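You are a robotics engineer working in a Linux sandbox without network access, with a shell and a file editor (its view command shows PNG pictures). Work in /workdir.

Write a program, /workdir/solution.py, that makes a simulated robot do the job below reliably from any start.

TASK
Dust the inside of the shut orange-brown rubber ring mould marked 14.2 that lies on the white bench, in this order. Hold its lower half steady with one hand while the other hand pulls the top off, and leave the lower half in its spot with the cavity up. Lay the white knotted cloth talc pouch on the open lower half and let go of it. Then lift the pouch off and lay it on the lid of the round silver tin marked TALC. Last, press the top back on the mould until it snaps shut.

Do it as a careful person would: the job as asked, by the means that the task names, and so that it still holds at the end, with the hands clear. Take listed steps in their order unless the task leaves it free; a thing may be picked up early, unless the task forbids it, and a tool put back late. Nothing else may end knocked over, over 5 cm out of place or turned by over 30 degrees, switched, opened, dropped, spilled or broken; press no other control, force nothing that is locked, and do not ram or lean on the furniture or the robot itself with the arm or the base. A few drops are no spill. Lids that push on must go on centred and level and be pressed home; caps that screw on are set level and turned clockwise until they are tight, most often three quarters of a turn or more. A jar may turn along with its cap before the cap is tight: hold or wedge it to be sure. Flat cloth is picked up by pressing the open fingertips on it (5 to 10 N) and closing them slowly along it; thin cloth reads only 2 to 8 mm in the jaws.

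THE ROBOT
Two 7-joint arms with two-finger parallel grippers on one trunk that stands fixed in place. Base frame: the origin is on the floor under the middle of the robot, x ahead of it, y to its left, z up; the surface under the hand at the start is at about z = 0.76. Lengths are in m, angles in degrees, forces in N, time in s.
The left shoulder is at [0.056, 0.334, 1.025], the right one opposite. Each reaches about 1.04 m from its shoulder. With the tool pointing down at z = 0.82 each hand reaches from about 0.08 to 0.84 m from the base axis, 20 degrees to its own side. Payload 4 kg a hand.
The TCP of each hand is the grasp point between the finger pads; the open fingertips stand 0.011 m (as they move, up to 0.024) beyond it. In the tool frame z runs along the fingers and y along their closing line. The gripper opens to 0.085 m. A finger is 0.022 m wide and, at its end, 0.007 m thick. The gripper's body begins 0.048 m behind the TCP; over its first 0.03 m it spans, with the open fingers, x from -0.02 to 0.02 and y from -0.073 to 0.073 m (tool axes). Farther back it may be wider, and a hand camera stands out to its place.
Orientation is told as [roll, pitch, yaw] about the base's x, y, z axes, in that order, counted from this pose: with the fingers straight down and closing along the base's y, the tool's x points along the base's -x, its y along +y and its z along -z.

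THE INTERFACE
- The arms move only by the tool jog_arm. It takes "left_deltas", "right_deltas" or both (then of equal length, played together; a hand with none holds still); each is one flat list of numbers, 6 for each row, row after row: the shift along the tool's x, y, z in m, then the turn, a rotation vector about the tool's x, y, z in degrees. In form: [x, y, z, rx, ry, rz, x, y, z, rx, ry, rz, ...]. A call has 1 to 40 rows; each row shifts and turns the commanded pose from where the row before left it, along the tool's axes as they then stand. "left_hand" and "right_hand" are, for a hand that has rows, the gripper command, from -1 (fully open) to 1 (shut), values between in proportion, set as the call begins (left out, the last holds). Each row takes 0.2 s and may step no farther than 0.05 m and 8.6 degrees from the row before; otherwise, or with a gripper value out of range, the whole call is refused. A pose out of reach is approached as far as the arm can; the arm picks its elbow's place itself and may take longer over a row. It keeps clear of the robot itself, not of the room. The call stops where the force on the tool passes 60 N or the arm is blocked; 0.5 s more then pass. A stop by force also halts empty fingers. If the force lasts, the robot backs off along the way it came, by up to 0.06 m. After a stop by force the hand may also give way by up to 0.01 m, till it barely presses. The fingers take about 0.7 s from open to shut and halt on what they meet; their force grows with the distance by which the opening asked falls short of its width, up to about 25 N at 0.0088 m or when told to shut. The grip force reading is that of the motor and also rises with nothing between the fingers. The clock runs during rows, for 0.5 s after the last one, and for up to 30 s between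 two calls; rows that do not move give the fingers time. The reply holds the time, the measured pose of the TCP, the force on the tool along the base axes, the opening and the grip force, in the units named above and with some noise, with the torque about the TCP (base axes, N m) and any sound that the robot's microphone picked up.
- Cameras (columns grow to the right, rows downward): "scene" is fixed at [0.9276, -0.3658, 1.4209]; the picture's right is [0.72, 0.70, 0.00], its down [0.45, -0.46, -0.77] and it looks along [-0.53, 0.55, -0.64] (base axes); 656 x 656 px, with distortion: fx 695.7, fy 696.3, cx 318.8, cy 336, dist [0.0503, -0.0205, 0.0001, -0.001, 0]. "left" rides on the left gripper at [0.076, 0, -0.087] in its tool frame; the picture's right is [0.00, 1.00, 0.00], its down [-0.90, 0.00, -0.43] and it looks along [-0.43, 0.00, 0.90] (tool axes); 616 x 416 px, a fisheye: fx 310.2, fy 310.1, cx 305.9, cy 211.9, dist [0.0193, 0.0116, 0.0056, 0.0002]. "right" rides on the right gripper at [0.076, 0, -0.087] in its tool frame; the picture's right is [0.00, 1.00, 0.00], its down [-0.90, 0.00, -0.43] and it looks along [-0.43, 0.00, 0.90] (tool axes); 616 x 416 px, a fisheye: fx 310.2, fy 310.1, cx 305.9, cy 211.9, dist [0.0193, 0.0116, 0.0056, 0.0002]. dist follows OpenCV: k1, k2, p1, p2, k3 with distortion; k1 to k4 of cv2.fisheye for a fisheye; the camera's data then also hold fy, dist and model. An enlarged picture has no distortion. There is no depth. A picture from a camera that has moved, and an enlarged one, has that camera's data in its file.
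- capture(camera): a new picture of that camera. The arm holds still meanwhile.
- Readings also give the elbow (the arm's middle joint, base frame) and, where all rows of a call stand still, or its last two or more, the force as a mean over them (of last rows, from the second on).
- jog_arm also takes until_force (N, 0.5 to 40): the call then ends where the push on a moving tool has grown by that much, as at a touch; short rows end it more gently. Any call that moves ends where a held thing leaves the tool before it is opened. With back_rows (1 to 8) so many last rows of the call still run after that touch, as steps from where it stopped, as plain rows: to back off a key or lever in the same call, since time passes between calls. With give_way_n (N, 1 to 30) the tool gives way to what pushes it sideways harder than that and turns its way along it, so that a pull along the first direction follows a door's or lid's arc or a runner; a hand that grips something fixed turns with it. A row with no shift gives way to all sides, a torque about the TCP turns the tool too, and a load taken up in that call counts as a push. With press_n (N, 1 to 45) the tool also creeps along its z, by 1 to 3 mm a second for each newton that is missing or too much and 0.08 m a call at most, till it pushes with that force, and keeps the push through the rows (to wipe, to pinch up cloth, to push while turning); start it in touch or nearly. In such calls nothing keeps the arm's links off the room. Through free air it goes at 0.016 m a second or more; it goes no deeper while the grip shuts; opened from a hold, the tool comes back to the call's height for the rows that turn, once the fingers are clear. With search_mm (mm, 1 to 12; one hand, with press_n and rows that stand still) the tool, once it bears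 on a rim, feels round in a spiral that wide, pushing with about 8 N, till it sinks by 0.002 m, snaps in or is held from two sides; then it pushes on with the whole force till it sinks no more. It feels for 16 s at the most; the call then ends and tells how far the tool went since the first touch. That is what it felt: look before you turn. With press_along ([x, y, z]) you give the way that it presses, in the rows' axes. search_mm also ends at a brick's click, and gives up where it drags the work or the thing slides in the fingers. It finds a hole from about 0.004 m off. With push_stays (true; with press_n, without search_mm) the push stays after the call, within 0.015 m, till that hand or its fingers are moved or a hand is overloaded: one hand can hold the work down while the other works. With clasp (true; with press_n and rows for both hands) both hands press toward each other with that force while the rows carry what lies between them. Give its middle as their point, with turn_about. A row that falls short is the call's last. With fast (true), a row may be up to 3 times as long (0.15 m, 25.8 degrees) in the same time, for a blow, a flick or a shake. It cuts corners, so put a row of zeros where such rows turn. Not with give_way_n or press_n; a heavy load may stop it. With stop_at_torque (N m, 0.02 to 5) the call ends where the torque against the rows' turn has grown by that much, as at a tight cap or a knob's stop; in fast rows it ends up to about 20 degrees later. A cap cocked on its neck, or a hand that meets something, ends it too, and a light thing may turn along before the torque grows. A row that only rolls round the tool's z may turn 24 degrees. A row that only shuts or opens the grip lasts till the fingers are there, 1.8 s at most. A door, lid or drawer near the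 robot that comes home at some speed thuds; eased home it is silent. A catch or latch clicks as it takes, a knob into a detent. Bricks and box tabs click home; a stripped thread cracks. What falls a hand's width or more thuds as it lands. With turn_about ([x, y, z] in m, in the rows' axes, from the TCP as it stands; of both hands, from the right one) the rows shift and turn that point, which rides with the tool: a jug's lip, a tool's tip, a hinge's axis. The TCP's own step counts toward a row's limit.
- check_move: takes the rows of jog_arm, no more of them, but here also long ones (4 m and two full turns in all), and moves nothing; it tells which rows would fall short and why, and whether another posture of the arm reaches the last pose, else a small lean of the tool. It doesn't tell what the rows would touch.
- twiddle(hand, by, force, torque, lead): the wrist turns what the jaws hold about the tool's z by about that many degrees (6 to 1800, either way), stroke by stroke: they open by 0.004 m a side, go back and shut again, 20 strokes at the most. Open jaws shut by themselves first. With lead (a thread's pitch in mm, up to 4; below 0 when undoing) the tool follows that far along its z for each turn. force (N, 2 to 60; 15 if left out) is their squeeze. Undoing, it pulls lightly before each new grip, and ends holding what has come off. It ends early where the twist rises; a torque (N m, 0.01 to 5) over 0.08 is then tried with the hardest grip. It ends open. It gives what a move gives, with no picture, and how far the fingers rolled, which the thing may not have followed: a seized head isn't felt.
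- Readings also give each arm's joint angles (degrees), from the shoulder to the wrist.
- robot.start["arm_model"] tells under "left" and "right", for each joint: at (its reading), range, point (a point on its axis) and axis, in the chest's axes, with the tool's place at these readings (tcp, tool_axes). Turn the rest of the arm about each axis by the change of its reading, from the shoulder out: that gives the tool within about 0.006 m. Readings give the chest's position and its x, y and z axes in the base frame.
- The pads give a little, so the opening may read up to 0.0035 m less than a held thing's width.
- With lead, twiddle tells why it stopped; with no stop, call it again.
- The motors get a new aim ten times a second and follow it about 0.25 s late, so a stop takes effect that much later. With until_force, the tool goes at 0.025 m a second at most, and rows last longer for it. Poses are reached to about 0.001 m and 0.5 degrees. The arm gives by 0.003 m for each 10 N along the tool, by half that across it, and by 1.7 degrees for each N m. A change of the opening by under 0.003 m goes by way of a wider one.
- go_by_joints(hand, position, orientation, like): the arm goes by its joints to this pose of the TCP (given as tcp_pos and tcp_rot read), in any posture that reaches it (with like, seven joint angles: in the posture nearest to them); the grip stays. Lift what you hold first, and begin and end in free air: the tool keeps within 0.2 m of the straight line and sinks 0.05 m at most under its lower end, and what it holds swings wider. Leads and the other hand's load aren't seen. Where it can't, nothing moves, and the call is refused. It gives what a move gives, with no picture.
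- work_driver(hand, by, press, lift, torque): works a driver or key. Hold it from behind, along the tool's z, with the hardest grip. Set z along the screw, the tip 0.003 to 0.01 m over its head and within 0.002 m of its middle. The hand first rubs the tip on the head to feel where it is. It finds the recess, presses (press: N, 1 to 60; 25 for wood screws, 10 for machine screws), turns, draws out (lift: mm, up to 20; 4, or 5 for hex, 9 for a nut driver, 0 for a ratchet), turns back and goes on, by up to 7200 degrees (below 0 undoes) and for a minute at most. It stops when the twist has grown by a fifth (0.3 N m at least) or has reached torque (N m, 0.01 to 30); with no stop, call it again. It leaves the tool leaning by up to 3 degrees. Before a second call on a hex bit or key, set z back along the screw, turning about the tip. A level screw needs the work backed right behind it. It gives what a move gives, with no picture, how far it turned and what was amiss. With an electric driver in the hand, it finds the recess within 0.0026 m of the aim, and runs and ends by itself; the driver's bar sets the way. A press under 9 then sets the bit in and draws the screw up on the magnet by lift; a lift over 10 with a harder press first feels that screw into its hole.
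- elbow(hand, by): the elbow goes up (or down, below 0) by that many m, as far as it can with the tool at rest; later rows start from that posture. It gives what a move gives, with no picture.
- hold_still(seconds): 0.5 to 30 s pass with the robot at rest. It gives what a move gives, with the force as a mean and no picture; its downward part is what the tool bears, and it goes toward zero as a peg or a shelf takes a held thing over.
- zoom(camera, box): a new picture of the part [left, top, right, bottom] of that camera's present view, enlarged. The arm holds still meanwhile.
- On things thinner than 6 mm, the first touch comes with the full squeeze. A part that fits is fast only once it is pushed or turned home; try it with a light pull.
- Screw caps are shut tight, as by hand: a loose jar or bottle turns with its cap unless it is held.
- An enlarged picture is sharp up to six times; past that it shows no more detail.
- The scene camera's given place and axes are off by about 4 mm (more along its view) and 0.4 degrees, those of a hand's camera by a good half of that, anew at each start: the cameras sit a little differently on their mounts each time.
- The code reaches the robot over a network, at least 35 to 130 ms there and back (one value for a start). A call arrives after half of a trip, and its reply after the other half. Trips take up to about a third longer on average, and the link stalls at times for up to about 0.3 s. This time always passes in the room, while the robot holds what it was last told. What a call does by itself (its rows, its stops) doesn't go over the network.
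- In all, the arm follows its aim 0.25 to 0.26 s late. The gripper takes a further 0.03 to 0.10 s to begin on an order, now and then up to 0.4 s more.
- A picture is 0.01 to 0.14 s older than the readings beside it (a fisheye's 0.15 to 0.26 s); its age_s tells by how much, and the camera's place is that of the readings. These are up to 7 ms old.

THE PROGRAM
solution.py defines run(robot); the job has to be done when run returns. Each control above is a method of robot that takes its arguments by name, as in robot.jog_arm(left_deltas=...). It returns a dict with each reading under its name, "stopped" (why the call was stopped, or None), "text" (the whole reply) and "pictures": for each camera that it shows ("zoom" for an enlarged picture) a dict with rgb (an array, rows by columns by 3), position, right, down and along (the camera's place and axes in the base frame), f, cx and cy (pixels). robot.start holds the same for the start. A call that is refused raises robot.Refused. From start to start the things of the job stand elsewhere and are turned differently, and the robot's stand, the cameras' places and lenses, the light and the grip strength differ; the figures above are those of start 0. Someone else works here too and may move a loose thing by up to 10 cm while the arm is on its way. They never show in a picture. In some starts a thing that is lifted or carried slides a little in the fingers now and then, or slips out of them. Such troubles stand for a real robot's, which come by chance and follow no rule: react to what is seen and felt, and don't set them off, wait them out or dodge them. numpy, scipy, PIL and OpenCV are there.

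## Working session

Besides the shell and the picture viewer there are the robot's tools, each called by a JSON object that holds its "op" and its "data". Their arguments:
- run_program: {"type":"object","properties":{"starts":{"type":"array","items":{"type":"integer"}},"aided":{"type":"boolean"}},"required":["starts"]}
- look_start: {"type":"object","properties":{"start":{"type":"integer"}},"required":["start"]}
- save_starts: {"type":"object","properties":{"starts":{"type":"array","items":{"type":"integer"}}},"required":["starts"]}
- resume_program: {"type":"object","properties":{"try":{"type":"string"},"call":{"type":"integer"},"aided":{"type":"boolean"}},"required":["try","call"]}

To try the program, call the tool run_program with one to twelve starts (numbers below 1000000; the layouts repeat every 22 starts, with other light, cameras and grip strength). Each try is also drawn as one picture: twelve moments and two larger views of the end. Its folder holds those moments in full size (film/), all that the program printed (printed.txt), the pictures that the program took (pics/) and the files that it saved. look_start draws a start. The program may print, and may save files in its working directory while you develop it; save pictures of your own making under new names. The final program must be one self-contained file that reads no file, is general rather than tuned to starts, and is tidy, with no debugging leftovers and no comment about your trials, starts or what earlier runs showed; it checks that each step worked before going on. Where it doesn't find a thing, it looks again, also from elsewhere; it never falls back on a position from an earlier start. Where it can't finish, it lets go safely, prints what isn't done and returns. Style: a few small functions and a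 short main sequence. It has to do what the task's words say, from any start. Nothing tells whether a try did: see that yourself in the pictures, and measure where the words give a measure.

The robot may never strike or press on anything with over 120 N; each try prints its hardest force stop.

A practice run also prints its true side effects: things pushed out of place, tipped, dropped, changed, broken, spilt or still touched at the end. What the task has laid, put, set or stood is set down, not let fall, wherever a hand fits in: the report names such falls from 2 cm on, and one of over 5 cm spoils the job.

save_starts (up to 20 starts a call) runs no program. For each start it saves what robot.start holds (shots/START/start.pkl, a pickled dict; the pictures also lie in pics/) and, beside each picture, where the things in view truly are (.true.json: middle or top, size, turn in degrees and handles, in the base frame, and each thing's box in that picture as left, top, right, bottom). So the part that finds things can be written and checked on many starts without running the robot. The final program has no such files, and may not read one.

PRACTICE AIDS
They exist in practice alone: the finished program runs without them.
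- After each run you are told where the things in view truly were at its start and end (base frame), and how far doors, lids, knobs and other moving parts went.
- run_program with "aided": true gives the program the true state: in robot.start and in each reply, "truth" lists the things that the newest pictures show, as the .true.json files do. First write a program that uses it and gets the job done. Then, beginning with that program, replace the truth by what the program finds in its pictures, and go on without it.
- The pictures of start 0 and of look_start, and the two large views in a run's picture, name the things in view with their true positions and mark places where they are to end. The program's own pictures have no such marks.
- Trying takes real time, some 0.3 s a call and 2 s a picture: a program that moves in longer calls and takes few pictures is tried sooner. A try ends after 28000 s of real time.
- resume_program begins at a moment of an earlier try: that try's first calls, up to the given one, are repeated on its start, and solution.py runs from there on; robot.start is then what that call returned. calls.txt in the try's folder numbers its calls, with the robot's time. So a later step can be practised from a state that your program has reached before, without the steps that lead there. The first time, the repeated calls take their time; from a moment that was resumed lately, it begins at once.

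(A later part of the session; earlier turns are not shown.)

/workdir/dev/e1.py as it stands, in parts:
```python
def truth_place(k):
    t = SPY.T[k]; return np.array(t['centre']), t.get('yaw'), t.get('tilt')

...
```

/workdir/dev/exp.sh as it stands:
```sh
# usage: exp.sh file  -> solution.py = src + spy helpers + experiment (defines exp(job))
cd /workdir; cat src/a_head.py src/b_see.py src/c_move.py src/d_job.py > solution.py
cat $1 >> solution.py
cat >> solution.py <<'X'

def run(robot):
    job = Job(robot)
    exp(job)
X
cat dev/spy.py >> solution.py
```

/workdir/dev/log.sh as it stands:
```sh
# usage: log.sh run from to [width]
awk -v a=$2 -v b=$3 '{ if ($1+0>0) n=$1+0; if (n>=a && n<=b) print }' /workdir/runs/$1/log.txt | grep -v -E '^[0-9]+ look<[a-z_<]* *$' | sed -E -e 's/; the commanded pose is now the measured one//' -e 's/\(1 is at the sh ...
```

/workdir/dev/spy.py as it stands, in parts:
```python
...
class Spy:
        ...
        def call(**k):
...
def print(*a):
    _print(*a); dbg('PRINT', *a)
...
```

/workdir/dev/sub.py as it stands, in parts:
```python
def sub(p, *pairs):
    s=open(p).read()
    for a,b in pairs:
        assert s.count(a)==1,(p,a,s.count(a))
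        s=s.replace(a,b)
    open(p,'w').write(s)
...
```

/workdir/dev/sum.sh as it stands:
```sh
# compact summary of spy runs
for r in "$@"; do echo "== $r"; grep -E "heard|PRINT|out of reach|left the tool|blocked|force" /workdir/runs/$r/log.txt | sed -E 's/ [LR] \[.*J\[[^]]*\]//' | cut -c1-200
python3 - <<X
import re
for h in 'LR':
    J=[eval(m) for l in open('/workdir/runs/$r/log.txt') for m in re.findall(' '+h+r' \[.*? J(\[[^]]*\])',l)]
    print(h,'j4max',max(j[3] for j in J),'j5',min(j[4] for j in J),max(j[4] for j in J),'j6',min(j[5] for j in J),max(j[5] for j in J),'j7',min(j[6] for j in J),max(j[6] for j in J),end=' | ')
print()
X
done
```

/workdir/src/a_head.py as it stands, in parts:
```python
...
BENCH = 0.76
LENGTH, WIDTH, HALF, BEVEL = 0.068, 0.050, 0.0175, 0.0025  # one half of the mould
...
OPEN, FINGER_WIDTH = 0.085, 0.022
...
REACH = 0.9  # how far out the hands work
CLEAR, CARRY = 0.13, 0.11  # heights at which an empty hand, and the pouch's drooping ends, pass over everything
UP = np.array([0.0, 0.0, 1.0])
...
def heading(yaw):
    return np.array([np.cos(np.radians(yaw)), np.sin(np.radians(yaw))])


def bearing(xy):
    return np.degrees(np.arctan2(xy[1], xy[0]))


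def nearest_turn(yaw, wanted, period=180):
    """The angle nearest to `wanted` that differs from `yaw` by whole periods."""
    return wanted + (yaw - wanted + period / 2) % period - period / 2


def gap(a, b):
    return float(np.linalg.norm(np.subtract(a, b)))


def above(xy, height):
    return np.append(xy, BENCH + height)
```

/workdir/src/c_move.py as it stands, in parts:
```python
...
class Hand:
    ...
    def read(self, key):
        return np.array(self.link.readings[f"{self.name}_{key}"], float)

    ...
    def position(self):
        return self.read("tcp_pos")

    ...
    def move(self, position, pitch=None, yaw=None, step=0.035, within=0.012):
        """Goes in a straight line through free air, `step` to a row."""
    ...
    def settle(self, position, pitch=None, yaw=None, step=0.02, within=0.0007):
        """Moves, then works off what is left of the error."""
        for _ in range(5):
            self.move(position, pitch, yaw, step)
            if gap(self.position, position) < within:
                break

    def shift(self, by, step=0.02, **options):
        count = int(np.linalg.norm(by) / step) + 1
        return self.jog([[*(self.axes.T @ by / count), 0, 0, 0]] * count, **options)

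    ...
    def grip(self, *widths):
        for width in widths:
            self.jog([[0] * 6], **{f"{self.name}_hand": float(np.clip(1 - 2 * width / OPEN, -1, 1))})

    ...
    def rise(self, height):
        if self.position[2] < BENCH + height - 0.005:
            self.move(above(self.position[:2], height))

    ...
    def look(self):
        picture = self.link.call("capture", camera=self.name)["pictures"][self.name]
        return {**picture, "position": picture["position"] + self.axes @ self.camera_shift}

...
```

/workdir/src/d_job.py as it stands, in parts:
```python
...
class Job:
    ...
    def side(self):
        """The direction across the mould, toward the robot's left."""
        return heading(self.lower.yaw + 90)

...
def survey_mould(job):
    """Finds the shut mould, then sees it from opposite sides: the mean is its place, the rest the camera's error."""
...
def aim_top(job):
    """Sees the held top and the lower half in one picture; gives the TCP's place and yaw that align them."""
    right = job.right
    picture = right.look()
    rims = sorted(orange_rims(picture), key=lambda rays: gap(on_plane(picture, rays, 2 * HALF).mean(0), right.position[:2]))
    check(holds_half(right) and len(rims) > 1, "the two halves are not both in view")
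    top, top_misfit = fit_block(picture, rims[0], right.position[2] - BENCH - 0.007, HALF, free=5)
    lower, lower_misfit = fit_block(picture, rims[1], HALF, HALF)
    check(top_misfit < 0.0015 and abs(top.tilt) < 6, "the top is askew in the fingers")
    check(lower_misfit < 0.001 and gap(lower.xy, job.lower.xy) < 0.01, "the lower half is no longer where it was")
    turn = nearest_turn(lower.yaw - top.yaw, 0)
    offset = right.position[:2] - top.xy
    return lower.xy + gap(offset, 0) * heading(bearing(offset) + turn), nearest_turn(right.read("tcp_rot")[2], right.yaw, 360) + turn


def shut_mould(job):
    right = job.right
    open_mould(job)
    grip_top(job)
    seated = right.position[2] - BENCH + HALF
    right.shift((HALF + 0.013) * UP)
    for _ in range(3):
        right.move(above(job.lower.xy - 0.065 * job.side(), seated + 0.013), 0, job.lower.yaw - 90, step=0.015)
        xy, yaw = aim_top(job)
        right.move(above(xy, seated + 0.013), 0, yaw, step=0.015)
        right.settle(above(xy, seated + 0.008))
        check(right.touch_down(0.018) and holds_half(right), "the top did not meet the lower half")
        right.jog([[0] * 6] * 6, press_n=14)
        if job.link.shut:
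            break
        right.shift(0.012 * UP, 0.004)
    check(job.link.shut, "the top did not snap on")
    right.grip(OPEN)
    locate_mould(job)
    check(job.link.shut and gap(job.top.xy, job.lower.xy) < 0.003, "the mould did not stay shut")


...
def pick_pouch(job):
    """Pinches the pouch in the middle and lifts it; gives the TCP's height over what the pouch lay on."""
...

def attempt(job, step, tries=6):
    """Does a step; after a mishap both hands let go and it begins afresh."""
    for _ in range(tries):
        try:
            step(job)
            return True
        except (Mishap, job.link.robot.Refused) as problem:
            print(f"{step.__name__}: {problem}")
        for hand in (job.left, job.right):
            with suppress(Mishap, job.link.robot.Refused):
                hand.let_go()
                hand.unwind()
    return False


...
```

```bash
cd /workdir && sed -E -e 's/ J\[[^]]*\]//' -e 's/; the commanded pose is now the measured one//' runs/022_start321/log.txt | grep -v -E '^[0-9]+ look' | head -110 | cut -c1-230
```

```text
1 move<exp<run t166.0 R [0.5213, -0.2096, 0.9013] [0.1, 0.1, -90.0] F[0.7, 0.5, 0.9] w0.0847 g0.0  
3 move<view<locate_mould t167.3 R [0.5195, -0.1566, 0.9004] [0.0, -0.1, -90.0] F[0.5, 0.6, -0.9] w0.0847 g0.1  
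   > find_halves (0.5186 -0.1002 yaw 0.6 h 0.0175 t 0.0) (0.5193 -0.2107 yaw 0.6 h 0.0175 t 0.0)
5 move<grip_top<exp t169.3 R [0.518, -0.2118, 0.8196] [0.0, -0.1, -89.5] F[0.7, -0.2, 0.6] w0.0847 g0.1  
6 shift<creep<grip_top t172.1 R [0.5183, -0.2101, 0.7834] [0.0, -0.1, -89.5] F[0.8, 0.1, -0.3] w0.0847 g0.1  
7 move<settle<grip_top t173.1 R [0.5206, -0.2101, 0.7821] [0.0, -0.1, -89.5] F[0.4, -0.5, 0.1] w0.0847 g0.0  
8 move<settle<grip_top t174.1 R [0.5194, -0.2103, 0.7805] [0.0, 0.2, -89.2] F[-0.3, 0.1, -0.4] w0.0847 g0.0  
9 grip<grip_half<grip_top t175.2 R [0.5197, -0.2103, 0.7808] [0.0, 0.2, -89.2] F[0.0, 0.0, -0.2] w0.071 g0.4  
10 grip<grip_half<grip_top t176.2 R [0.52, -0.2104, 0.7815] [0.0, 0.2, -89.2] F[1.2, -0.4, 0.6] w0.068 g4.5  
11 grip<grip_half<grip_top t177.2 R [0.5197, -0.2104, 0.7816] [0.0, 0.2, -89.2] F[-0.2, -0.2, 0.0] w0.068 g26.2  
12 shift<exp<run t178.2 R [0.5192, -0.2105, 0.8098] [0.0, 0.2, -89.2] F[0.6, -0.2, -0.8] w0.068 g26.2   top=[0.519, -0.21, 0.797, -90.0, 0]
13 move<exp<run t180.3 R [0.5199, -0.13, 0.813] [0.0, 0.2, -89.2] F[-0.8, 0.9, -0.2] w0.0589 g0.0 ['stopped in row 8 (right hand): the held thing left the tool']  top=[0.519, -0.175, 0.769, -90.0, 0]
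PRINT MISHAP (0, -0.005, 0) the right hand was stopped in row 8 (right hand): the held thing left the tool (array([ 0.52, -0.1 ,  0.77]), -90.0, 0) (array([ 0.519, -0.175,  0.769]), -90.0, 0)
14 grip<let_go<exp t181.3 R [0.5202, -0.1308, 0.8128] [0.0, 0.1, -89.3] F[0.6, -0.1, 0.2] w0.085 g0.1  
15 shift<let_go<exp t182.5 R [0.5202, -0.1308, 0.859] [0.1, 0.1, -89.3] F[-0.8, -0.1, 0.1] w0.085 g0.0  
16 move<rise<let_go t183.5 R [0.5192, -0.1294, 0.8908] [0.0, 0.2, -89.3] F[-0.6, -0.8, -0.1] w0.085 g0.1  
17 move<view<locate_mould t184.6 R [0.5193, -0.1567, 0.8993] [0.0, 0.1, -89.7] F[0.3, 0.4, 0.2] w0.085 g0.1  
   > find_halves (0.5187 -0.1004 yaw 0.3 h 0.0175 t 0.0) (0.5179 -0.1760 yaw 0.1 h 0.0175 t 0.0)
19 move<grip_top<exp t186.6 R [0.5169, -0.1763, 0.8184] [-0.1, 0.1, -90.2] F[-0.5, -0.4, 0.3] w0.085 g0.1  
20 shift<creep<grip_top t189.0 R [0.5182, -0.1778, 0.7837] [-0.2, 0.0, -90.2] F[0.6, 0.9, 0.3] w0.085 g0.1  
21 move<settle<grip_top t190.0 R [0.5173, -0.1755, 0.7825] [-0.1, 0.0, -89.7] F[-0.2, 0.2, 0.2] w0.085 g0.1  
22 move<settle<grip_top t191.1 R [0.5183, -0.175, 0.7805] [0.3, 0.3, -90.2] F[0.6, 0.5, -0.3] w0.085 g0.1  
23 move<settle<grip_top t192.1 R [0.5176, -0.1767, 0.7808] [0.0, -0.4, -89.7] F[1.3, -0.5, 0.1] w0.085 g0.0  
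24 move<settle<grip_top t193.1 R [0.5175, -0.1758, 0.7812] [-0.1, 0.1, -90.2] F[0.0, -0.6, -0.5] w0.085 g0.1  
25 grip<grip_half<grip_top t194.2 R [0.5177, -0.1758, 0.7813] [-0.1, 0.1, -90.2] F[0.7, -0.6, 0.2] w0.0714 g0.9  
26 grip<grip_half<grip_top t195.2 R [0.5177, -0.1758, 0.7817] [-0.1, 0.0, -90.2] F[0.2, -0.4, 1.1] w0.0679 g4.8  
27 grip<grip_half<grip_top t196.2 R [0.5178, -0.1759, 0.7818] [-0.1, 0.0, -90.2] F[-0.4, -1.0, 0.5] w0.0679 g26.5  
28 shift<exp<run t197.4 R [0.5164, -0.1754, 0.8115] [-0.1, 0.0, -90.2] F[-0.1, -0.2, -0.1] w0.0679 g25.8   top=[0.516, -0.175, 0.798, -90.0, 0]
29 move<exp<run t199.2 R [0.5224, -0.1141, 0.8129] [-0.2, 0.0, -85.4] F[0.3, 0.9, -0.7] w0.0679 g26.2   top=[0.522, -0.114, 0.8, -85.0, 0]
30 grip<exp<run t200.4 R [0.5225, -0.1142, 0.8131] [-0.2, 0.1, -85.4] F[1.0, -0.5, 0.5] w0.0852 g0.0   top=[0.523, -0.114, 0.788, -85.0, 3]
31 shift<let_go<exp t201.6 R [0.5227, -0.1153, 0.8592] [-0.2, 0.1, -85.4] F[0.5, 0.0, -0.8] w0.0852 g0.0  
32 move<rise<let_go t202.6 R [0.5236, -0.1155, 0.8907] [0.2, 0.2, -85.9] F[0.8, -0.5, 0.9] w0.0852 g0.1  
33 move<view<locate_mould t203.8 R [0.5185, -0.1561, 0.8986] [0.0, -0.5, -89.6] F[0.2, 0.2, 0.1] w0.0852 g0.1  
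   > find_halves None None
35 move<view<locate_mould t205.6 R [0.427, -0.1733, 0.9022] [-0.1, 0.3, -90.1] F[0.5, 0.9, 1.3] w0.0852 g0.0  
37 move<view<locate_mould t207.3 R [0.5205, -0.088, 0.8955] [0.1, -0.1, -90.1] F[1.0, -0.9, 0.7] w0.0852 g0.0  
39 move<view<locate_mould t209.1 R [0.6087, -0.174, 0.9024] [0.0, 0.0, -90.2] F[0.0, -0.4, 0.5] w0.0852 g0.0  
   > find_heap (0.5187 -0.1006 yaw 0.4 h 0.0175 t 0.0) (0.5210 -0.1141 yaw 5.3 h 0.0367 t -3.1)
PRINT DROP (0.002, -0.014, 4) true (array([ 0.52, -0.1 ,  0.77]), -90.0, 0) (array([ 0.523, -0.114,  0.788]), -85.0, 3) seen [ 0.5187 -0.1006] 0 [ 0.521  -0.1141] 5 0.788 -3
41 move<view<locate_mould t211.5 R [0.519, -0.159, 0.9009] [0.1, -0.1, -90.1] F[-0.1, 0.3, -0.9] w0.0852 g0.1  
   > find_halves None None
43 move<view<locate_mould t213.3 R [0.4271, -0.1772, 0.9001] [0.0, 0.4, -89.7] F[0.5, -0.6, -0.1] w0.0852 g0.0  
45 move<view<locate_mould t215.1 R [0.5184, -0.0882, 0.9016] [-0.1, -0.2, -89.7] F[0.7, 0.3, 0.6] w0.0852 g0.1  
47 move<view<locate_mould t217.0 R [0.6106, -0.1755, 0.8979] [0.0, -0.2, -90.3] F[0.2, 0.2, 0.7] w0.0852 g0.0  
   > find_heap (0.5189 -0.1006 yaw 0.4 h 0.0175 t 0.0) (0.5211 -0.1139 yaw 5.4 h 0.0368 t -2.0)
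49 move<grip_top<open_mould t219.9 R [0.5207, -0.114, 0.8353] [0.1, 0.1, -84.6] F[-0.2, 0.1, -0.2] w0.0852 g0.1  
50 shift<creep<grip_top t222.5 R [0.52, -0.1156, 0.8014] [0.0, 0.1, -84.6] F[-0.6, -0.1, -0.2] w0.0852 g0.1  
51 move<settle<grip_top t223.5 R [0.5209, -0.114, 0.7995] [0.0, 0.2, -84.6] F[0.1, -0.2, 0.9] w0.0852 g0.0  
52 move<settle<grip_top t224.5 R [0.5218, -0.114, 0.7985] [0.0, 0.2, -84.6] F[-0.4, 0.0, 0.3] w0.0852 g0.1  
53 move<settle<grip_top t225.5 R [0.5201, -0.1131, 0.7984] [0.2, -0.3, -84.6] F[-0.3, 0.4, 1.0] w0.0852 g0.1  
54 move<settle<grip_top t226.6 R [0.5208, -0.1141, 0.7986] [-0.2, -0.1, -84.6] F[0.3, -0.7, 0.1] w0.0852 g0.1  
55 grip<grip_half<grip_top t227.6 R [0.5211, -0.1141, 0.7987] [-0.1, -0.1, -84.6] F[0.3, -1.1, 0.1] w0.0712 g0.5  
56 grip<grip_half<grip_top t228.6 R [0.5213, -0.1141, 0.799] [-0.1, -0.1, -84.6] F[1.0, -0.6, 1.2] w0.0688 g5.3   top=[0.521, -0.114, 0.788, -85.0, 3]
57 grip<grip_half<grip_top t229.6 R [0.5214, -0.1143, 0.7992] [0.0, -0.1, -84.6] F[-0.4, 0.7, 2.3] w0.0688 g26.5  
58 shift<open_mould<exp t231.0 R [0.5222, -0.1132, 0.8133] [-0.1, -0.1, -84.6] F[0.3, -0.3, -0.6] w0.0688 g26.0   top=[0.522, -0.114, 0.802, -85.0, 3]
59 move<lay_top_aside<open_mould t232.6 R [0.5207, -0.1655, 0.8128] [-0.1, -0.1, -84.6] F[-0.5, -0.9, -0.4] w0.0688 g25.9   top=[0.521, -0.166, 0.802, -85.0, 3]
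60 move<lay_top_aside<open_mould t234.2 R [0.52, -0.2108, 0.8056] [-0.2, 0.3, -84.7] F[-0.6, 0.4, -1.2] w0.0688 g25.7   top=[0.52, -0.211, 0.795, -85.0, 4]
61 shift<touch_down<let_go t237.5 R [0.5199, -0.2098, 0.7819] [-0.1, 0.3, -84.7] F[-1.0, -0.5, 1.1] w0.0688 g26.3 ['TOUCH']  top=[0.52, -0.21, 0.771, -85.0, 3]
62 grip<let_go<lay_top_aside t238.5 R [0.5199, -0.2098, 0.7819] [-0.1, 0.2, -84.7] F[0.0, 0.2, -0.1] w0.0852 g0.1   top=[0.52, -0.21, 0.769, -85.0, 0]
63 shift<let_go<lay_top_aside t239.8 R [0.5182, -0.2113, 0.8278] [-0.1, 0.2, -84.7] F[-0.2, -0.2, 0.0] w0.0852 g0.0  
64 move<rise<let_go t241.0 R [0.5209, -0.2095, 0.889] [-0.1, 0.3, -84.7] F[-1.3, 0.7, 0.1] w0.0852 g0.1  
65 move<view<locate_mould t242.3 R [0.5193, -0.1573, 0.8986] [0.4, -0.2, -89.8] F[0.1, -0.6, -1.7] w0.0852 g0.2  
   > find_halves (0.5183 -0.1009 yaw 0.5 h 0.0175 t 0.0) (0.5185 -0.2109 yaw 5.3 h 0.0175 t 0.0)
67 move<grip_top<exp t244.3 R [0.5146, -0.2092, 0.8225] [-0.4, -0.1, -84.6] F[-0.4, -0.7, 0.1] w0.0852 g0.1  
68 shift<creep<grip_top t246.9 R [0.5209, -0.2119, 0.7844] [-0.4, -0.1, -84.6] F[1.0, -0.5, 0.2] w0.0852 g0.2  
69 move<settle<grip_top t247.9 R [0.5181, -0.2105, 0.7802] [0.1, 0.0, -84.7] F[-0.5, 0.0, 0.0] w0.0852 g0.1  
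70 move<settle<grip_top t248.9 R [0.5194, -0.2102, 0.7813] [0.1, 0.0, -84.7] F[0.6, -0.6, -0.3] w0.0852 g0.0  
71 move<settle<grip_top t250.0 R [0.519, -0.2117, 0.7812] [0.1, 0.0, -84.7] F[1.1, -0.7, 0.7] w0.0852 g0.1  
72 move<settle<grip_top t251.0 R [0.5185, -0.2106, 0.7815] [0.1, 0.0, -84.7] F[-0.6, 0.7, 0.2] w0.0852 g0.0  
73 grip<grip_half<grip_top t252.0 R [0.5186, -0.2106, 0.7815] [0.1, 0.0, -85.2] F[-0.2, -0.3, -0.2] w0.0712 g0.1  
74 grip<grip_half<grip_top t253.0 R [0.5187, -0.2106, 0.782] [0.2, 0.0, -85.1] F[1.0, 0.2, 2.8] w0.0679 g3.8  
75 grip<grip_half<grip_top t254.0 R [0.5188, -0.2107, 0.7822] [0.0, 0.0, -85.1] F[0.4, 0.0, 3.0] w0.0679 g25.9  
76 shift<exp<run t255.0 R [0.5187, -0.2124, 0.8098] [-0.3, -0.1, -85.1] F[-0.1, 0.5, -0.7] w0.0679 g26.3   top=[0.519, -0.212, 0.796, -85.0, 0]
77 move<exp<run t257.3 R [0.5171, -0.1226, 0.8143] [0.2, 0.1, -89.2] F[-0.6, 0.7, -0.4] w0.0589 g0.1 ['stopped in row 7 (right hand): the held thing left the tool']  top=[0.519, -0.172, 0.769, -87.0, 0]
PRINT MISHAP (0, -0.023, 0) the right hand was stopped in row 7 (right hand): the held thing left the tool (array([ 0.52, -0.1 ,  0.77]), -90.0, 0) (array([ 0.519, -0.172,  0.769]), -87.0, 0)
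78 grip<let_go<exp t258.5 R [0.5172, -0.1227, 0.8144] [0.2, 0.1, -89.1] F[0.6, -0.4, 0.1] w0.0848 g0.1  
79 shift<let_go<exp t259.8 R [0.5169, -0.1233, 0.8599] [0.3, 0.1, -89.2] F[0.9, -0.1, -0.2] w0.0848 g0.1  
80 move<rise<let_go t260.8 R [0.5167, -0.1225, 0.8887] [0.1, 0.0, -89.1] F[-0.1, 0.5, -0.5] w0.0848 g0.1  
81 move<view<locate_mould t262.0 R [0.5205, -0.1563, 0.8999] [0.0, -0.1, -89.9] F[0.4, -0.8, -0.7] w0.0848 g0.1  
   > find_halves (0.5180 -0.1007 yaw 0.5 h 0.0175 t 0.0) (0.5172 -0.1722 yaw 3.2 h 0.0175 t 0.0)
83 move<grip_top<exp t264.0 R [0.5154, -0.1728, 0.8226] [-0.2, -0.2, -87.2] F[-0.2, -0.8, 0.2] w0.0848 g0.1  
84 shift<creep<grip_top t266.6 R [0.5163, -0.1714, 0.7822] [-0.2, -0.2, -87.2] F[0.2, -0.5, 0.3] w0.0848 g0.1  
85 move<settle<grip_top t267.6 R [0.5172, -0.1713, 0.7812] [0.2, 0.4, -86.8] F[-0.8, 0.2, 0.7] w0.0848 g0.0  
86 move<settle<grip_top t268.7 R [0.5176, -0.1728, 0.7801] [-0.2, -0.3, -86.7] F[-0.5, 0.9, 0.0] w0.0848 g0.1  
87 move<settle<grip_top t269.7 R [0.5187, -0.172, 0.7815] [0.1, 0.1, -86.7] F[0.5, -0.7, -1.1] w0.0848 g0.1  
88 move<settle<grip_top t270.7 R [0.5168, -0.1729, 0.7807] [0.1, 0.2, -86.7] F[-0.3, 0.3, -0.5] w0.0848 g0.1  
89 move<settle<grip_top t271.7 R [0.5168, -0.1728, 0.7807] [0.1, 0.1, -86.7] F[-0.5, 0.5, -0.4] w0.0848 g0.2  
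90 grip<grip_half<grip_top t272.7 R [0.517, -0.1728, 0.7808] [-0.4, 0.0, -86.7] F[1.4, 0.2, -0.3] w0.0714 g0.5  
91 grip<grip_half<grip_top t273.7 R [0.5173, -0.173, 0.7812] [-0.3, 0.0, -86.8] F[0.7, 0.1, 2.2] w0.0679 g4.7   top=[0.517, -0.172, 0.769, -87.0, 0]
92 grip<grip_half<grip_top t274.7 R [0.517, -0.1731, 0.7814] [-0.3, 0.0, -86.7] F[-0.3, -0.6, 1.4] w0.0679 g25.6  
93 shift<exp<run t275.7 R [0.5178, -0.1721, 0.812] [-0.3, 0.0, -86.8] F[-0.1, -0.4, -0.5] w0.0679 g25.9   top=[0.518, -0.171, 0.799, -87.0, 0]
94 move<exp<run t277.2 R [0.5186, -0.1314, 0.814] [0.2, -0.2, -92.2] F[0.4, -1.3, -1.3] w0.0679 g26.1   top=[0.519, -0.13, 0.801, -92.0, 1]
95 grip<exp<run t278.2 R [0.5186, -0.1316, 0.814] [0.2, -0.2, -92.5] F[0.2, 0.0, -0.2] w0.0856 g0.1   top=[0.517, -0.135, 0.781, -92.0, 32]
96 shift<let_go<exp t279.4 R [0.5182, -0.1314, 0.8561] [0.3, -0.1, -92.5] F[0.2, -0.5, -1.2] w0.0856 g0.0  
97 move<rise<let_go t280.4 R [0.5175, -0.1296, 0.8906] [-0.1, 0.1, -92.4] F[0.1, -0.2, -0.2] w0.0856 g0.1  
98 move<view<locate_mould t281.4 R [0.5161, -0.1562, 0.9011] [0.1, 0.0, -89.9] F[0.6, -0.7, 0.1] w0.0856 g0.0  
   > find_halves None None
100 move<view<locate_mould t283.4 R [0.4285, -0.1778, 0.8995] [0.1, -0.1, -90.0] F[-0.5, 0.1, -0.3] w0.0856 g0.1  
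102 move<view<locate_mould t285.2 R [0.5191, -0.0872, 0.8989] [-0.2, -0.1, -90.0] F[0.1, 0.8, 0.0] w0.0856 g0.2  
104 move<view<locate_mould t286.9 R [0.6094, -0.176, 0.9] [-0.2, 0.0, -90.0] F[0.0, -0.5, -0.1] w0.0856 g0.0  
   > find_heap (0.5183 -0.1007 yaw 0.5 h 0.0175 t 0.0) (0.5159 -0.1347 yaw -1.0 h 0.0305 t 30.4)
PRINT DROP (0, -0.03, -3) true (array([ 0.52, -0.1 ,  0.77]), -90.0, 0) (array([ 0.517, -0.135,  0.781]), -92.0, 32) seen [ 0.5183 -0.1007] 1 [ 0.5159 -0.1347] -1 0.7818 30
106 move<view<locate_mould t289.3 R [0.5182, -0.1571, 0.8999] [0.2, 0.1, -90.0] F[0.4, -0.1, 0.1] w0.0856 g0.0  
   > find_halves None None
108 move<view<locate_mould t291.4 R [0.4252, -0.1759, 0.8997] [0.0, -0.1, -90.1] F[0.3, 0.5, 0.0] w0.0856 g0.0  
110 move<view<locate_mould t293.1 R [0.5162, -0.0903, 0.8985] [0.0, -0.2, -90.1] F[-0.8, 0.0, -0.2] w0.0856 g0.0  
112 move<view<locate_mould t294.9 R [0.6108, -0.1746, 0.9019] [-0.2, 0.1, -90.0] F[0.7, 0.0, -0.6] w0.0856 g0.1  
   > find_heap (0.5181 -0.1008 yaw 0.4 h 0.0175 t 0.0) (0.5158 -0.1347 yaw -1.1 h 0.0306 t 30.6)
114 move<grip_top<open_mould t297.7 R [0.5152, -0.1433, 0.8223] [0.2, 0.0, -91.1] F[-0.9, -0.2, 0.4] w0.0856 g0.0  
115 shift<creep<grip_top t300.3 R [0.5166, -0.1447, 0.7813] [0.1, 0.0, -91.1] F[-0.2, 0.0, 0.5] w0.0856 g0.0  
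```

```bash
cd /workdir && sed -E -e 's/ J\[[^]]*\]//' -e 's/; the commanded pose is now the measured one//' runs/022_start321/log.txt | grep -E 'move<exp|lay_top_aside|shift<exp|shift<open' | grep -v -E 'let_go' | cut -c1-230; bash dev/sum.sh 021_start321 | head -40
```

```text
1 move<exp<run t166.0 R [0.5213, -0.2096, 0.9013] [0.1, 0.1, -90.0] F[0.7, 0.5, 0.9] w0.0847 g0.0  
12 shift<exp<run t178.2 R [0.5192, -0.2105, 0.8098] [0.0, 0.2, -89.2] F[0.6, -0.2, -0.8] w0.068 g26.2   top=[0.519, -0.21, 0.797, -90.0, 0]
13 move<exp<run t180.3 R [0.5199, -0.13, 0.813] [0.0, 0.2, -89.2] F[-0.8, 0.9, -0.2] w0.0589 g0.0 ['stopped in row 8 (right hand): the held thing left the tool']  top=[0.519, -0.175, 0.769, -90.0, 0]
28 shift<exp<run t197.4 R [0.5164, -0.1754, 0.8115] [-0.1, 0.0, -90.2] F[-0.1, -0.2, -0.1] w0.0679 g25.8   top=[0.516, -0.175, 0.798, -90.0, 0]
29 move<exp<run t199.2 R [0.5224, -0.1141, 0.8129] [-0.2, 0.0, -85.4] F[0.3, 0.9, -0.7] w0.0679 g26.2   top=[0.522, -0.114, 0.8, -85.0, 0]
58 shift<open_mould<exp t231.0 R [0.5222, -0.1132, 0.8133] [-0.1, -0.1, -84.6] F[0.3, -0.3, -0.6] w0.0688 g26.0   top=[0.522, -0.114, 0.802, -85.0, 3]
59 move<lay_top_aside<open_mould t232.6 R [0.5207, -0.1655, 0.8128] [-0.1, -0.1, -84.6] F[-0.5, -0.9, -0.4] w0.0688 g25.9   top=[0.521, -0.166, 0.802, -85.0, 3]
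60 move<lay_top_aside<open_mould t234.2 R [0.52, -0.2108, 0.8056] [-0.2, 0.3, -84.7] F[-0.6, 0.4, -1.2] w0.0688 g25.7   top=[0.52, -0.211, 0.795, -85.0, 4]
76 shift<exp<run t255.0 R [0.5187, -0.2124, 0.8098] [-0.3, -0.1, -85.1] F[-0.1, 0.5, -0.7] w0.0679 g26.3   top=[0.519, -0.212, 0.796, -85.0, 0]
77 move<exp<run t257.3 R [0.5171, -0.1226, 0.8143] [0.2, 0.1, -89.2] F[-0.6, 0.7, -0.4] w0.0589 g0.1 ['stopped in row 7 (right hand): the held thing left the tool']  top=[0.519, -0.172, 0.769, -87.0, 0]
93 shift<exp<run t275.7 R [0.5178, -0.1721, 0.812] [-0.3, 0.0, -86.8] F[-0.1, -0.4, -0.5] w0.0679 g25.9   top=[0.518, -0.171, 0.799, -87.0, 0]
94 move<exp<run t277.2 R [0.5186, -0.1314, 0.814] [0.2, -0.2, -92.2] F[0.4, -1.3, -1.3] w0.0679 g26.1   top=[0.519, -0.13, 0.801, -92.0, 1]
120 shift<open_mould<exp t306.4 R [0.515, -0.146, 0.8034] [0.2, 0.0, -91.1] F[0.1, 0.1, -1.0] w0.0683 g26.6   top=[0.515, -0.137, 0.804, -91.0, 32]
121 move<lay_top_aside<open_mould t307.8 R [0.5177, -0.1774, 0.8036] [-0.2, -0.1, -91.1] F[-0.5, 0.7, 0.0] w0.0683 g26.4   top=[0.518, -0.168, 0.804, -92.0, 32]
122 move<lay_top_aside<open_mould t309.4 R [0.5176, -0.2214, 0.7926] [0.2, 0.1, -91.1] F[0.4, -0.2, -0.5] w0.0683 g27.2   top=[0.518, -0.212, 0.793, -91.0, 32]
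135 shift<exp<run t325.8 R [0.5156, -0.2059, 0.8129] [-0.1, 0.0, -90.1] F[0.3, 0.1, 0.9] w0.0675 g0.1   top=[0.515, -0.204, 0.77, -90.0, 0]
136 move<exp<run t327.0 R [0.5173, -0.1845, 0.8107] [-0.2, 0.0, -90.1] F[-0.4, 0.0, -0.4] w0.0591 g0.1 ['stopped in row 3 (right hand): the held thing left the tool'] 
152 shift<exp<run t345.2 R [0.5126, -0.206, 0.8135] [-0.2, -0.1, -90.0] F[-0.9, -0.9, -0.4] w0.0676 g0.1   top=[0.513, -0.204, 0.773, -90.0, 1]
153 move<exp<run t346.4 R [0.5161, -0.1885, 0.8127] [-0.1, -0.1, -88.3] F[-0.7, 0.2, 0.2] w0.0594 g0.0 ['stopped in row 3 (right hand): the held thing left the tool']  top=[0.513, -0.205, 0.769, -90.0, 0]
165 shift<exp<run t361.0 R [0.5115, -0.2044, 0.8105] [0.0, 0.0, -89.4] F[0.8, 0.8, -0.1] w0.0587 g0.1   top=[0.509, -0.205, 0.769, -89.0, 0]
166 move<exp<run t361.8 R [0.5112, -0.2037, 0.8107] [0.1, 0.1, -89.4] F[-1.0, -0.2, 0.4] w0.0587 g0.0 ['stopped in row 1 (right hand): the held thing left the tool'] 
179 shift<exp<run t377.3 R [0.5077, -0.206, 0.8114] [0.2, -0.3, -89.3] F[-0.4, -0.6, -1.4] w0.0681 g26.1   top=[0.508, -0.205, 0.799, -89.0, 0]
180 move<exp<run t379.6 R [0.5317, -0.1117, 0.8102] [-0.2, 0.2, -99.0] F[-0.1, 0.0, -0.2] w0.0681 g26.5   top=[0.532, -0.111, 0.798, -99.0, 1]
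207 shift<open_mould<exp t408.9 R [0.5301, -0.1109, 0.8149] [0.1, -0.2, -98.6] F[-0.4, 0.3, -1.0] w0.0686 g25.8   top=[0.53, -0.111, 0.804, -99.0, 4]
208 move<lay_top_aside<open_mould t410.6 R [0.5183, -0.1644, 0.8134] [-0.1, 0.0, -98.6] F[-0.3, -0.3, -0.9] w0.0686 g26.2   top=[0.518, -0.164, 0.802, -99.0, 4]
209 move<lay_top_aside<open_mould t412.2 R [0.5187, -0.2117, 0.8057] [-0.1, 0.0, -98.5] F[0.4, -0.1, 0.0] w0.0686 g25.7   top=[0.519, -0.211, 0.794, -99.0, 4]
223 shift<exp<run t431.2 R [0.5157, -0.2115, 0.812] [0.4, 0.2, -98.6] F[0.0, -0.5, -0.7] w0.068 g26.9   top=[0.516, -0.21, 0.799, -99.0, 0]
224 move<exp<run t433.6 R [0.5198, -0.0922, 0.8115] [0.0, -0.1, -89.5] F[-0.4, 0.4, -0.5] w0.068 g26.0   top=[0.52, -0.091, 0.793, -90.0, 3]
250 shift<open_mould<exp t462.1 R [0.518, -0.091, 0.8127] [0.2, 0.1, -89.3] F[0.9, -0.7, -1.7] w0.068 g24.7   top=[0.518, -0.091, 0.792, -89.0, 1]
251 move<lay_top_aside<open_mould t463.9 R [0.517, -0.1648, 0.8135] [-0.2, -0.1, -89.4] F[-0.4, 1.0, -1.2] w0.068 g24.5   top=[0.517, -0.165, 0.793, -89.0, 2]
252 move<lay_top_aside<open_mould t465.5 R [0.5188, -0.208, 0.8008] [-0.2, -0.1, -89.4] F[0.3, 0.6, -0.6] w0.068 g24.6   top=[0.518, -0.208, 0.78, -89.0, 2]
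== 021_start321
26 shift<pull_top_off<open_mould t44.5 ['heard: pop']  top=[0.521, -0.101, 0.794, -90.0, 0]
113 move<settle<shut_mould t183.4 ['stopped in row 1 (right hand): the held thing left the tool; the commanded pose is now the measured one'] 
PRINT shut_mould: the right hand was stopped in row 1 (right hand): the held thing left the tool; the commanded pose is now the measured one
126 move<lay_top_aside<open_mould t201.8 ['stopped in row 6 (right hand): the held thing left the tool; the commanded pose is now the measured one']  top=[0.527, -0.141, 0.778, -91.0, 23]
PRINT shut_mould: the right hand was stopped in row 6 (right hand): the held thing left the tool; the commanded pose is now the measured one
PRINT shut_mould: the hand missed the top
PRINT shut_mould: the hand missed the top
PRINT shut_mould: the hand missed the top
PRINT shut_mould: the hand missed the top
PRINT Not done: press the top back on
L j4max 129 j5 -35 30 j6 12 63 j7 -118 46 | R j4max 100 j5 -7 44 j6 32 69 j7 -45 134 | 
```

```bash
cd /workdir && cat dev/sub.py && grep -E "aim_top" runs/02[01]_*/log.txt | head -20; grep -B8 -A8 "> aim_top" runs/021_start104/log.txt | sed -E -e 's/ J\[[^]]*\]//' | cut -c1-200
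```

```text
def sub(p, *pairs):
    s=open(p).read()
    for a,b in pairs:
        assert s.count(a)==1,(p,a,s.count(a))
        s=s.replace(a,b)
    open(p,'w').write(s)
def between(p,a,b,new):
    s=open(p).read(); i=s.index(a); j=s.index(b,i)
    open(p,'w').write(s[:i]+new+s[j:])
runs/020_start15/log.txt:113 look<aim_top<g  
runs/020_start15/log.txt:   > aim_top [ 0.4700583  -0.05084607] -90.28303939957242
runs/020_start15/log.txt:120 look<aim_top<g  
runs/020_start15/log.txt:   > aim_top [ 0.47006131 -0.05064446] -90.37986963527342
runs/020_start15/log.txt:128 look<aim_top<g  
runs/020_start15/log.txt:   > aim_top [ 0.46919842 -0.04973118] -91.37333340566552
runs/020_start23/log.txt:181 look<aim_top<g  
runs/020_start23/log.txt:   > aim_top [ 0.5701466  -0.14901611] -89.61369037040885
runs/020_start27/log.txt:111 look<aim_top<g  
runs/020_start27/log.txt:   > aim_top [ 0.51973734 -0.14955687] -89.73675875687967
runs/020_start39/log.txt:114 look<aim_top<g  
runs/020_start39/log.txt:   > aim_top [ 0.51885558 -0.04929943] -89.72298622049968
runs/020_start8/log.txt:114 look<aim_top<g  
runs/020_start8/log.txt:   > aim_top [ 0.51989508 -0.09975336] -89.6794626605677
runs/021_start104/log.txt:106 look<aim_top<g  
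runs/021_start104/log.txt:   > aim_top [ 0.57005798 -0.10022589] -90.59142019094136
runs/021_start19/log.txt:112 look<aim_top<g  
runs/021_start19/log.txt:   > aim_top [ 0.52071663 -0.14974803] -89.8846285944941
runs/021_start210/log.txt:112 look<aim_top<g  
runs/021_start210/log.txt:   > aim_top [ 0.51985234 -0.14880167] -89.50799577494153
99 move<settle<grip_top t167.5 R [0.57, -0.2116, 0.78] [0.0, -0.1, -90.5] F[0.2, 0.3, 0.5] w0.0846 g0.1  
100 move<settle<grip_top t168.5 R [0.5705, -0.2106, 0.7811] [0.1, -0.1, -90.5] F[0.1, 0.4, 0.7] w0.0846 g0.0  
101 grip<grip_top<shut_mould t169.5 R [0.5705, -0.2108, 0.7812] [0.2, 0.4, -90.5] F[0.4, 0.9, -0.2] w0.0706 g0.0  
102 grip<grip_top<shut_mould t170.5 R [0.5706, -0.2108, 0.7813] [0.2, 0.4, -90.5] F[-0.5, 0.1, -1.3] w0.0681 g4.8  
103 grip<grip_top<shut_mould t171.9 R [0.5706, -0.2108, 0.7815] [0.2, 0.4, -90.5] F[-0.6, 0.7, 0.4] w0.0681 g26.5  
104 shift<shut_mould<run t172.9 R [0.57, -0.2114, 0.812] [0.2, 0.4, -90.5] F[1.0, -0.7, -0.6] w0.0681 g26.3   top=[0.57, -0.211, 0.799, -90.0, 0]
105 move<shut_mould<run t174.5 R [0.5709, -0.1655, 0.812] [0.0, 0.0, -90.1] F[-0.4, -0.2, -1.0] w0.0681 g26.2   top=[0.571, -0.165, 0.799, -90.0, 0]
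106 look<aim_top<g  
   > aim_top [ 0.57005798 -0.10022589] -90.59142019094136
107 move<shut_mould<run t176.9 R [0.5708, -0.1011, 0.8109] [0.0, -0.1, -90.6] F[0.2, 0.4, -1.4] w0.0681 g26.2   top=[0.571, -0.101, 0.798, -90.0, 1]
108 move<settle<shut_mould t177.9 R [0.5695, -0.099, 0.8071] [0.0, -0.1, -90.6] F[-0.4, 0.4, -0.8] w0.0681 g26.3   top=[0.569, -0.099, 0.794, -90.0, 1]
109 move<settle<shut_mould t178.9 R [0.5702, -0.1004, 0.807] [0.0, -0.1, -90.6] F[-1.6, 0.4, -1.4] w0.0681 g25.9  
110 shift<touch_down<shut_mould t180.7 R [0.57, -0.1004, 0.8004] [0.0, -0.1, -90.6] F[-0.3, -0.9, 0.6] w0.0681 g25.9 ['TOUCH']  top=[0.57, -0.1, 0.788, -90.0, 1]
111 shut_mould<run<run t182.5 R [0.5703, -0.1003, 0.799] [0.2, 0.1, -90.6] F[-3.1, -4.1, 13.3] w0.0681 g25.9 ['heard: snap']  top=[0.57, -0.1, 0.786, -90.0, 0]
112 grip<shut_mould<run t183.9 R [0.5701, -0.1005, 0.799] [0.2, 0.1, -90.6] F[-0.1, 0.0, 0.0] w0.0853 g0.0  
113 move<rise<locate_mould t185.3 R [0.5706, -0.0992, 0.8834] [-0.3, -0.1, -90.6] F[0.0, 0.4, -0.9] w0.0853 g0.0  
114 move<locate_mould<shut_mould t186.7 R [0.5695, -0.1576, 0.8987] [-0.1, -0.1, -89.9] F[-0.2, -0.3, 0.5] w0.0853 g0.1  
```

```bash
cd /workdir && python3 - <<'X'
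exec(open('dev/sub.py').read())
sub('src/d_job.py',
('''gives the TCP's place and yaw that align them."""''','''gives the TCP's place and yaw that seat the top."""'''),
('''    offset = right.position[:2] - top.xy
    return lower.xy + gap(offset, 0) * heading(bearing(offset) + turn), nearest_turn(right.read("tcp_rot")[2], right.yaw, 360) + turn
''','''    offset = Rotation.from_euler("z", turn, degrees=True).apply(right.position - above(top.xy, top.height))
    return above(lower.xy, 2 * HALF) + offset, nearest_turn(right.read("tcp_rot")[2], right.yaw, 360) + turn
'''),
('''    seated = right.position[2] - BENCH + HALF
    right.shift((HALF + 0.013) * UP)
    for _ in range(3):
        right.move(above(job.lower.xy - 0.065 * job.side(), seated + 0.013), 0, job.lower.yaw - 90, step=0.015)
        xy, yaw = aim_top(job)
        right.move(above(xy, seated + 0.013), 0, yaw, step=0.015)
        right.settle(above(xy, seated + 0.008))
''','''    right.shift((HALF + 0.013) * UP)
    beside = np.append(job.lower.xy - 0.065 * job.side(), right.position[2])
    for _ in range(3):
        right.move(beside, 0, job.lower.yaw - 90, step=0.015)
        seat, yaw = aim_top(job)
        right.move(seat + 0.013 * UP, 0, yaw, step=0.015)
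        right.settle(seat + 0.008 * UP)
'''),
('def attempt(job, step, tries=6):','def attempt(job, step, tries=10):'))
X
cat > dev/e2.py <<'X'

def exp(job):
    survey_mould(job)
    pick_pouch(job)
    L = job.left
    L.look()
    print('held', truth_place('pouch'), L.position)
    L.move(above(L.position[:2] + [0.0, -0.01], CARRY))
    L.grip(OPEN)
    L.rise(CLEAR); L.look()
    print('dropped', truth_place('pouch'))
X
bash dev/exp.sh dev/e2.py
```

```text
(no output)
```

{"op": "run_program", "data": {"starts": [8], "aided": true}}

```text
start 8: the program crashed; ended at 47 s after 31 calls; force stops 0; side effects: talc pouch is still touched; picture: runs/023_start8/film.png
truly, at the start (base frame, m): ring mould middle [0.52, -0.1, 0.77], turned -90.0 degrees; talc pouch middle [0.555, 0.306, 0.778]; talc tin lid middle [0.745, 0.1, 0.778], turned -90.0 degrees; mould top middle [0.52, -0.1, 0.786], turned -90.0 degrees; power switch middle [0.695, 0.372, 0.964], turned to 90.0 degrees (shut 0.0, open 90.0); fan key middle [0.767, 0.431, 0.989], slid to -0.0 (shut 0.0, open 0.002); wax ring middle [0.741, -0.06, 0.767], turned -104.0 degrees; bench scale tare button middle [0.734, -0.325, 0.779], slid to -0.0 (shut 0.0, open 0.002); steel ring tray middle [0.75, -0.07, 0.768], turned -88.0 degrees; wax ring middle [0.746, -0.019, 0.767], turned -82.0 degrees; back key middle [0.786, 0.453, 0.989], slid to -0.0 (shut 0.0, open 0.002); stop key middle [0.806, 0.475, 0.989], slid to -0.0 (shut 0.0, open 0.002); temp minus key middle [0.802, 0.479, 0.963], slid to -0.0 (shut 0.0, open 0.002); bench scale middle [0.82, -0.27, 0.769], turned -90.0 degrees; talc tin middle [0.745, 0.1, 0.771], turned -90.0 degrees; rubber stamp middle [0.74, -0.44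, 0.796], turned -84.0 degrees
truly, at the end (base frame, m): ring mould middle [0.52, -0.1, 0.77], turned -90.0 degrees; talc pouch middle [0.557, 0.308, 0.847]; talc tin lid middle [0.745, 0.1, 0.778], turned -90.0 degrees; power switch middle [0.695, 0.372, 0.964], turned to 90.0 degrees (shut 0.0, open 90.0); third program key middle [0.778, 0.461, 0.936], slid to -0.0 (shut 0.0, open 0.002); talc tin middle [0.745, 0.1, 0.771], turned -90.0 degrees; second program key middle [0.798, 0.483, 0.936], slid to -0.0 (shut 0.0, open 0.002); first program key middle [0.817, 0.505, 0.936], slid to -0.0 (shut 0.0, open 0.002); rubber stamp middle [0.74, -0.44, 0.796], turned -84.0 degrees; ink pad middle [0.77, -0.58, 0.768], turned -90.0 degrees; mould top middle [0.844, 0.537, 0.786], turned -79.0 degrees; ring mould middle [0.844, 0.537, 0.77], turned -79.0 degrees; wax offcut middle [0.881, 0.129, 0.767], turned -80.0 degrees; bench scale tare button middle [0.734, -0.325, 0.779], slid to -0.0 (shut 0.0, open 0.002); wax ring middle [0.746, -0.019, 0.767], turned -82.0 degrees; scrap wax tub middle [0.9, 0.11, 0.787], turned -95.0 degrees
truly, parts that move: power switch turns from 0 (shut) to 90 (open) degrees: 90 at the start, 90 to 90 on the way, 90 at the end; fan key slides from 0 (shut) to 2 (open) mm: -0 at the start, -0 to -0 on the way, -0 at the end; bench scale tare button slides from 0 (shut) to 2 (open) mm: -0 at the start, -0 to -0 on the way, -0 at the end; back key slides from 0 (shut) to 2 (open) mm: -0 at the start, -0 to -0 on the way, -0 at the end; stop key slides from 0 (shut) to 2 (open) mm: -0 at the start, -0 to -0 on the way, -0 at the end; temp minus key slides from 0 (shut) to 2 (open) mm: -0 at the start, -0 to -0 on the way, -0 at the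 end; start key slides from 0 (shut) to 2 (open) mm: -0 at the start, -0 to -0 on the way, -0 at the end; temp plus key slides from 0 (shut) to 2 (open) mm: -0 at the start, -0 to -0 on the way, -0 at the end
Traceback (most recent call last):
  File "solution.py", line 836, in run
    _run(SPY)
    ~~~~^^^^^
  File "solution.py", line 775, in run
    exp(job)
    ~~~^^^^^
  File "solution.py", line 767, in exp
    print('held', truth_place('pouch'), L.position)
                  ^^^^^^^^^^^
NameError: name 'truth_place' is not defined
```

```bash
cd /workdir && cat >> dev/spy.py <<'X'
def truth_place(k):
    t = SPY.T[k]; return np.array(t['centre']), t.get('yaw'), t.get('tilt')
X
bash dev/exp.sh dev/e2.py
```

```text
(no output)
```

{"op": "run_program", "data": {"starts": [8], "aided": true}}

```text
start 8: the program ran to its end; ended at 50 s after 35 calls; force stops 0; side effects: talc pouch was dropped, not set down; talc pouch was let fall 5 cm into its place; picture: runs/024_start8/film.png
truly, at the start (base frame, m): ring mould middle [0.52, -0.1, 0.77], turned -90.0 degrees; talc pouch middle [0.555, 0.306, 0.778]; talc tin lid middle [0.745, 0.1, 0.778], turned -90.0 degrees; mould top middle [0.52, -0.1, 0.786], turned -90.0 degrees; power switch middle [0.695, 0.372, 0.964], turned to 90.0 degrees (shut 0.0, open 90.0); fan key middle [0.767, 0.431, 0.989], slid to -0.0 (shut 0.0, open 0.002); wax ring middle [0.741, -0.06, 0.767], turned -104.0 degrees; bench scale tare button middle [0.734, -0.325, 0.779], slid to -0.0 (shut 0.0, open 0.002); steel ring tray middle [0.75, -0.07, 0.768], turned -88.0 degrees; wax ring middle [0.746, -0.019, 0.767], turned -82.0 degrees; back key middle [0.786, 0.453, 0.989], slid to -0.0 (shut 0.0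, open 0.002); stop key middle [0.806, 0.475, 0.989], slid to -0.0 (shut 0.0, open 0.002); temp minus key middle [0.802, 0.479, 0.963], slid to -0.0 (shut 0.0, open 0.002); bench scale middle [0.82, -0.27, 0.769], turned -90.0 degrees; talc tin middle [0.745, 0.1, 0.771], turned -90.0 degrees; rubber stamp middle [0.74, -0.44, 0.796], turned -84.0 degrees
truly, at the end (base frame, m): ring mould middle [0.52, -0.1, 0.77], turned -90.0 degrees; talc pouch middle [0.57, 0.309, 0.778]; talc tin lid middle [0.745, 0.1, 0.778], turned -90.0 degrees; power switch middle [0.695, 0.372, 0.964], turned to 90.0 degrees (shut 0.0, open 90.0); zero key middle [0.743, 0.413, 0.963], slid to -0.0 (shut 0.0, open 0.002); time minus key middle [0.762, 0.435, 0.963], slid to -0.0 (shut 0.0, open 0.002); third program key middle [0.778, 0.461, 0.936], slid to -0.0 (shut 0.0, open 0.002); time plus key middle [0.782, 0.457, 0.963], slid to -0.0 (shut 0.0, open 0.002); talc tin middle [0.745, 0.1, 0.771], turned -90.0 degrees; second program key middle [0.798, 0.483, 0.936], slid to -0.0 (shut 0.0, open 0.002); temp minus key middle [0.802, 0.479, 0.963], slid to -0.0 (shut 0.0, open 0.002); first program key middle [0.817, 0.505, 0.936], slid to -0.0 (shut 0.0, open 0.002); rubber stamp middle [0.74, -0.44, 0.796], turned -84.0 degrees; ink pad middle [0.77, -0.58, 0.768], turned -90.0 degrees; wax ring middle [0.746, -0.019, 0.767], turned -82.0 degrees; bench scale tare button middle [0.734, -0.325, 0.779], slid to -0.0 (shut 0.0, open 0.002)
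truly, parts that move: power switch turns from 0 (shut) to 90 (open) degrees: 90 at the start, 90 to 90 on the way, 90 at the end; fan key slides from 0 (shut) to 2 (open) mm: -0 at the start, -0 to -0 on the way, -0 at the end; bench scale tare button slides from 0 (shut) to 2 (open) mm: -0 at the start, -0 to -0 on the way, -0 at the end; back key slides from 0 (shut) to 2 (open) mm: -0 at the start, -0 to -0 on the way, -0 at the end; stop key slides from 0 (shut) to 2 (open) mm: -0 at the start, -0 to -0 on the way, -0 at the end; temp minus key slides from 0 (shut) to 2 (open) mm: -0 at the start, -0 to -0 on the way, -0 at the end; start key slides from 0 (shut) to 2 (open) mm: -0 at the start, -0 to -0 on the way, -0 at the end; temp plus key slides from 0 (shut) to 2 (open) mm: -0 at the start, -0 to -0 on the way, -0 at the end
held (array([0.556, 0.307, 0.846]), None, None) [0.5574 0.3087 0.8691]
dropped (array([0.57 , 0.309, 0.778]), None, None)
```

```bash
cd /workdir && sed -i 's/CLEAR, CARRY = 0.13, 0.11/CLEAR, CARRY = 0.13, 0.10/' src/a_head.py && cat > dev/e2.py <<'X'

def exp(job):
    survey_mould(job)
    pick_pouch(job)
    L = job.left; R = job.right
    L.look()
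    print('held', truth_place('pouch'), L.position)
    L.move(above(L.position[:2] + [0.0, -0.01], CARRY))
    job.link.call('zoom', camera='scene', box=[250, 50, 550, 350])
    L.grip(OPEN)
    L.rise(CLEAR); L.look()
    print('dropped', truth_place('pouch'))
X
bash dev/exp.sh dev/e2.py
```

```text
(no output)
```

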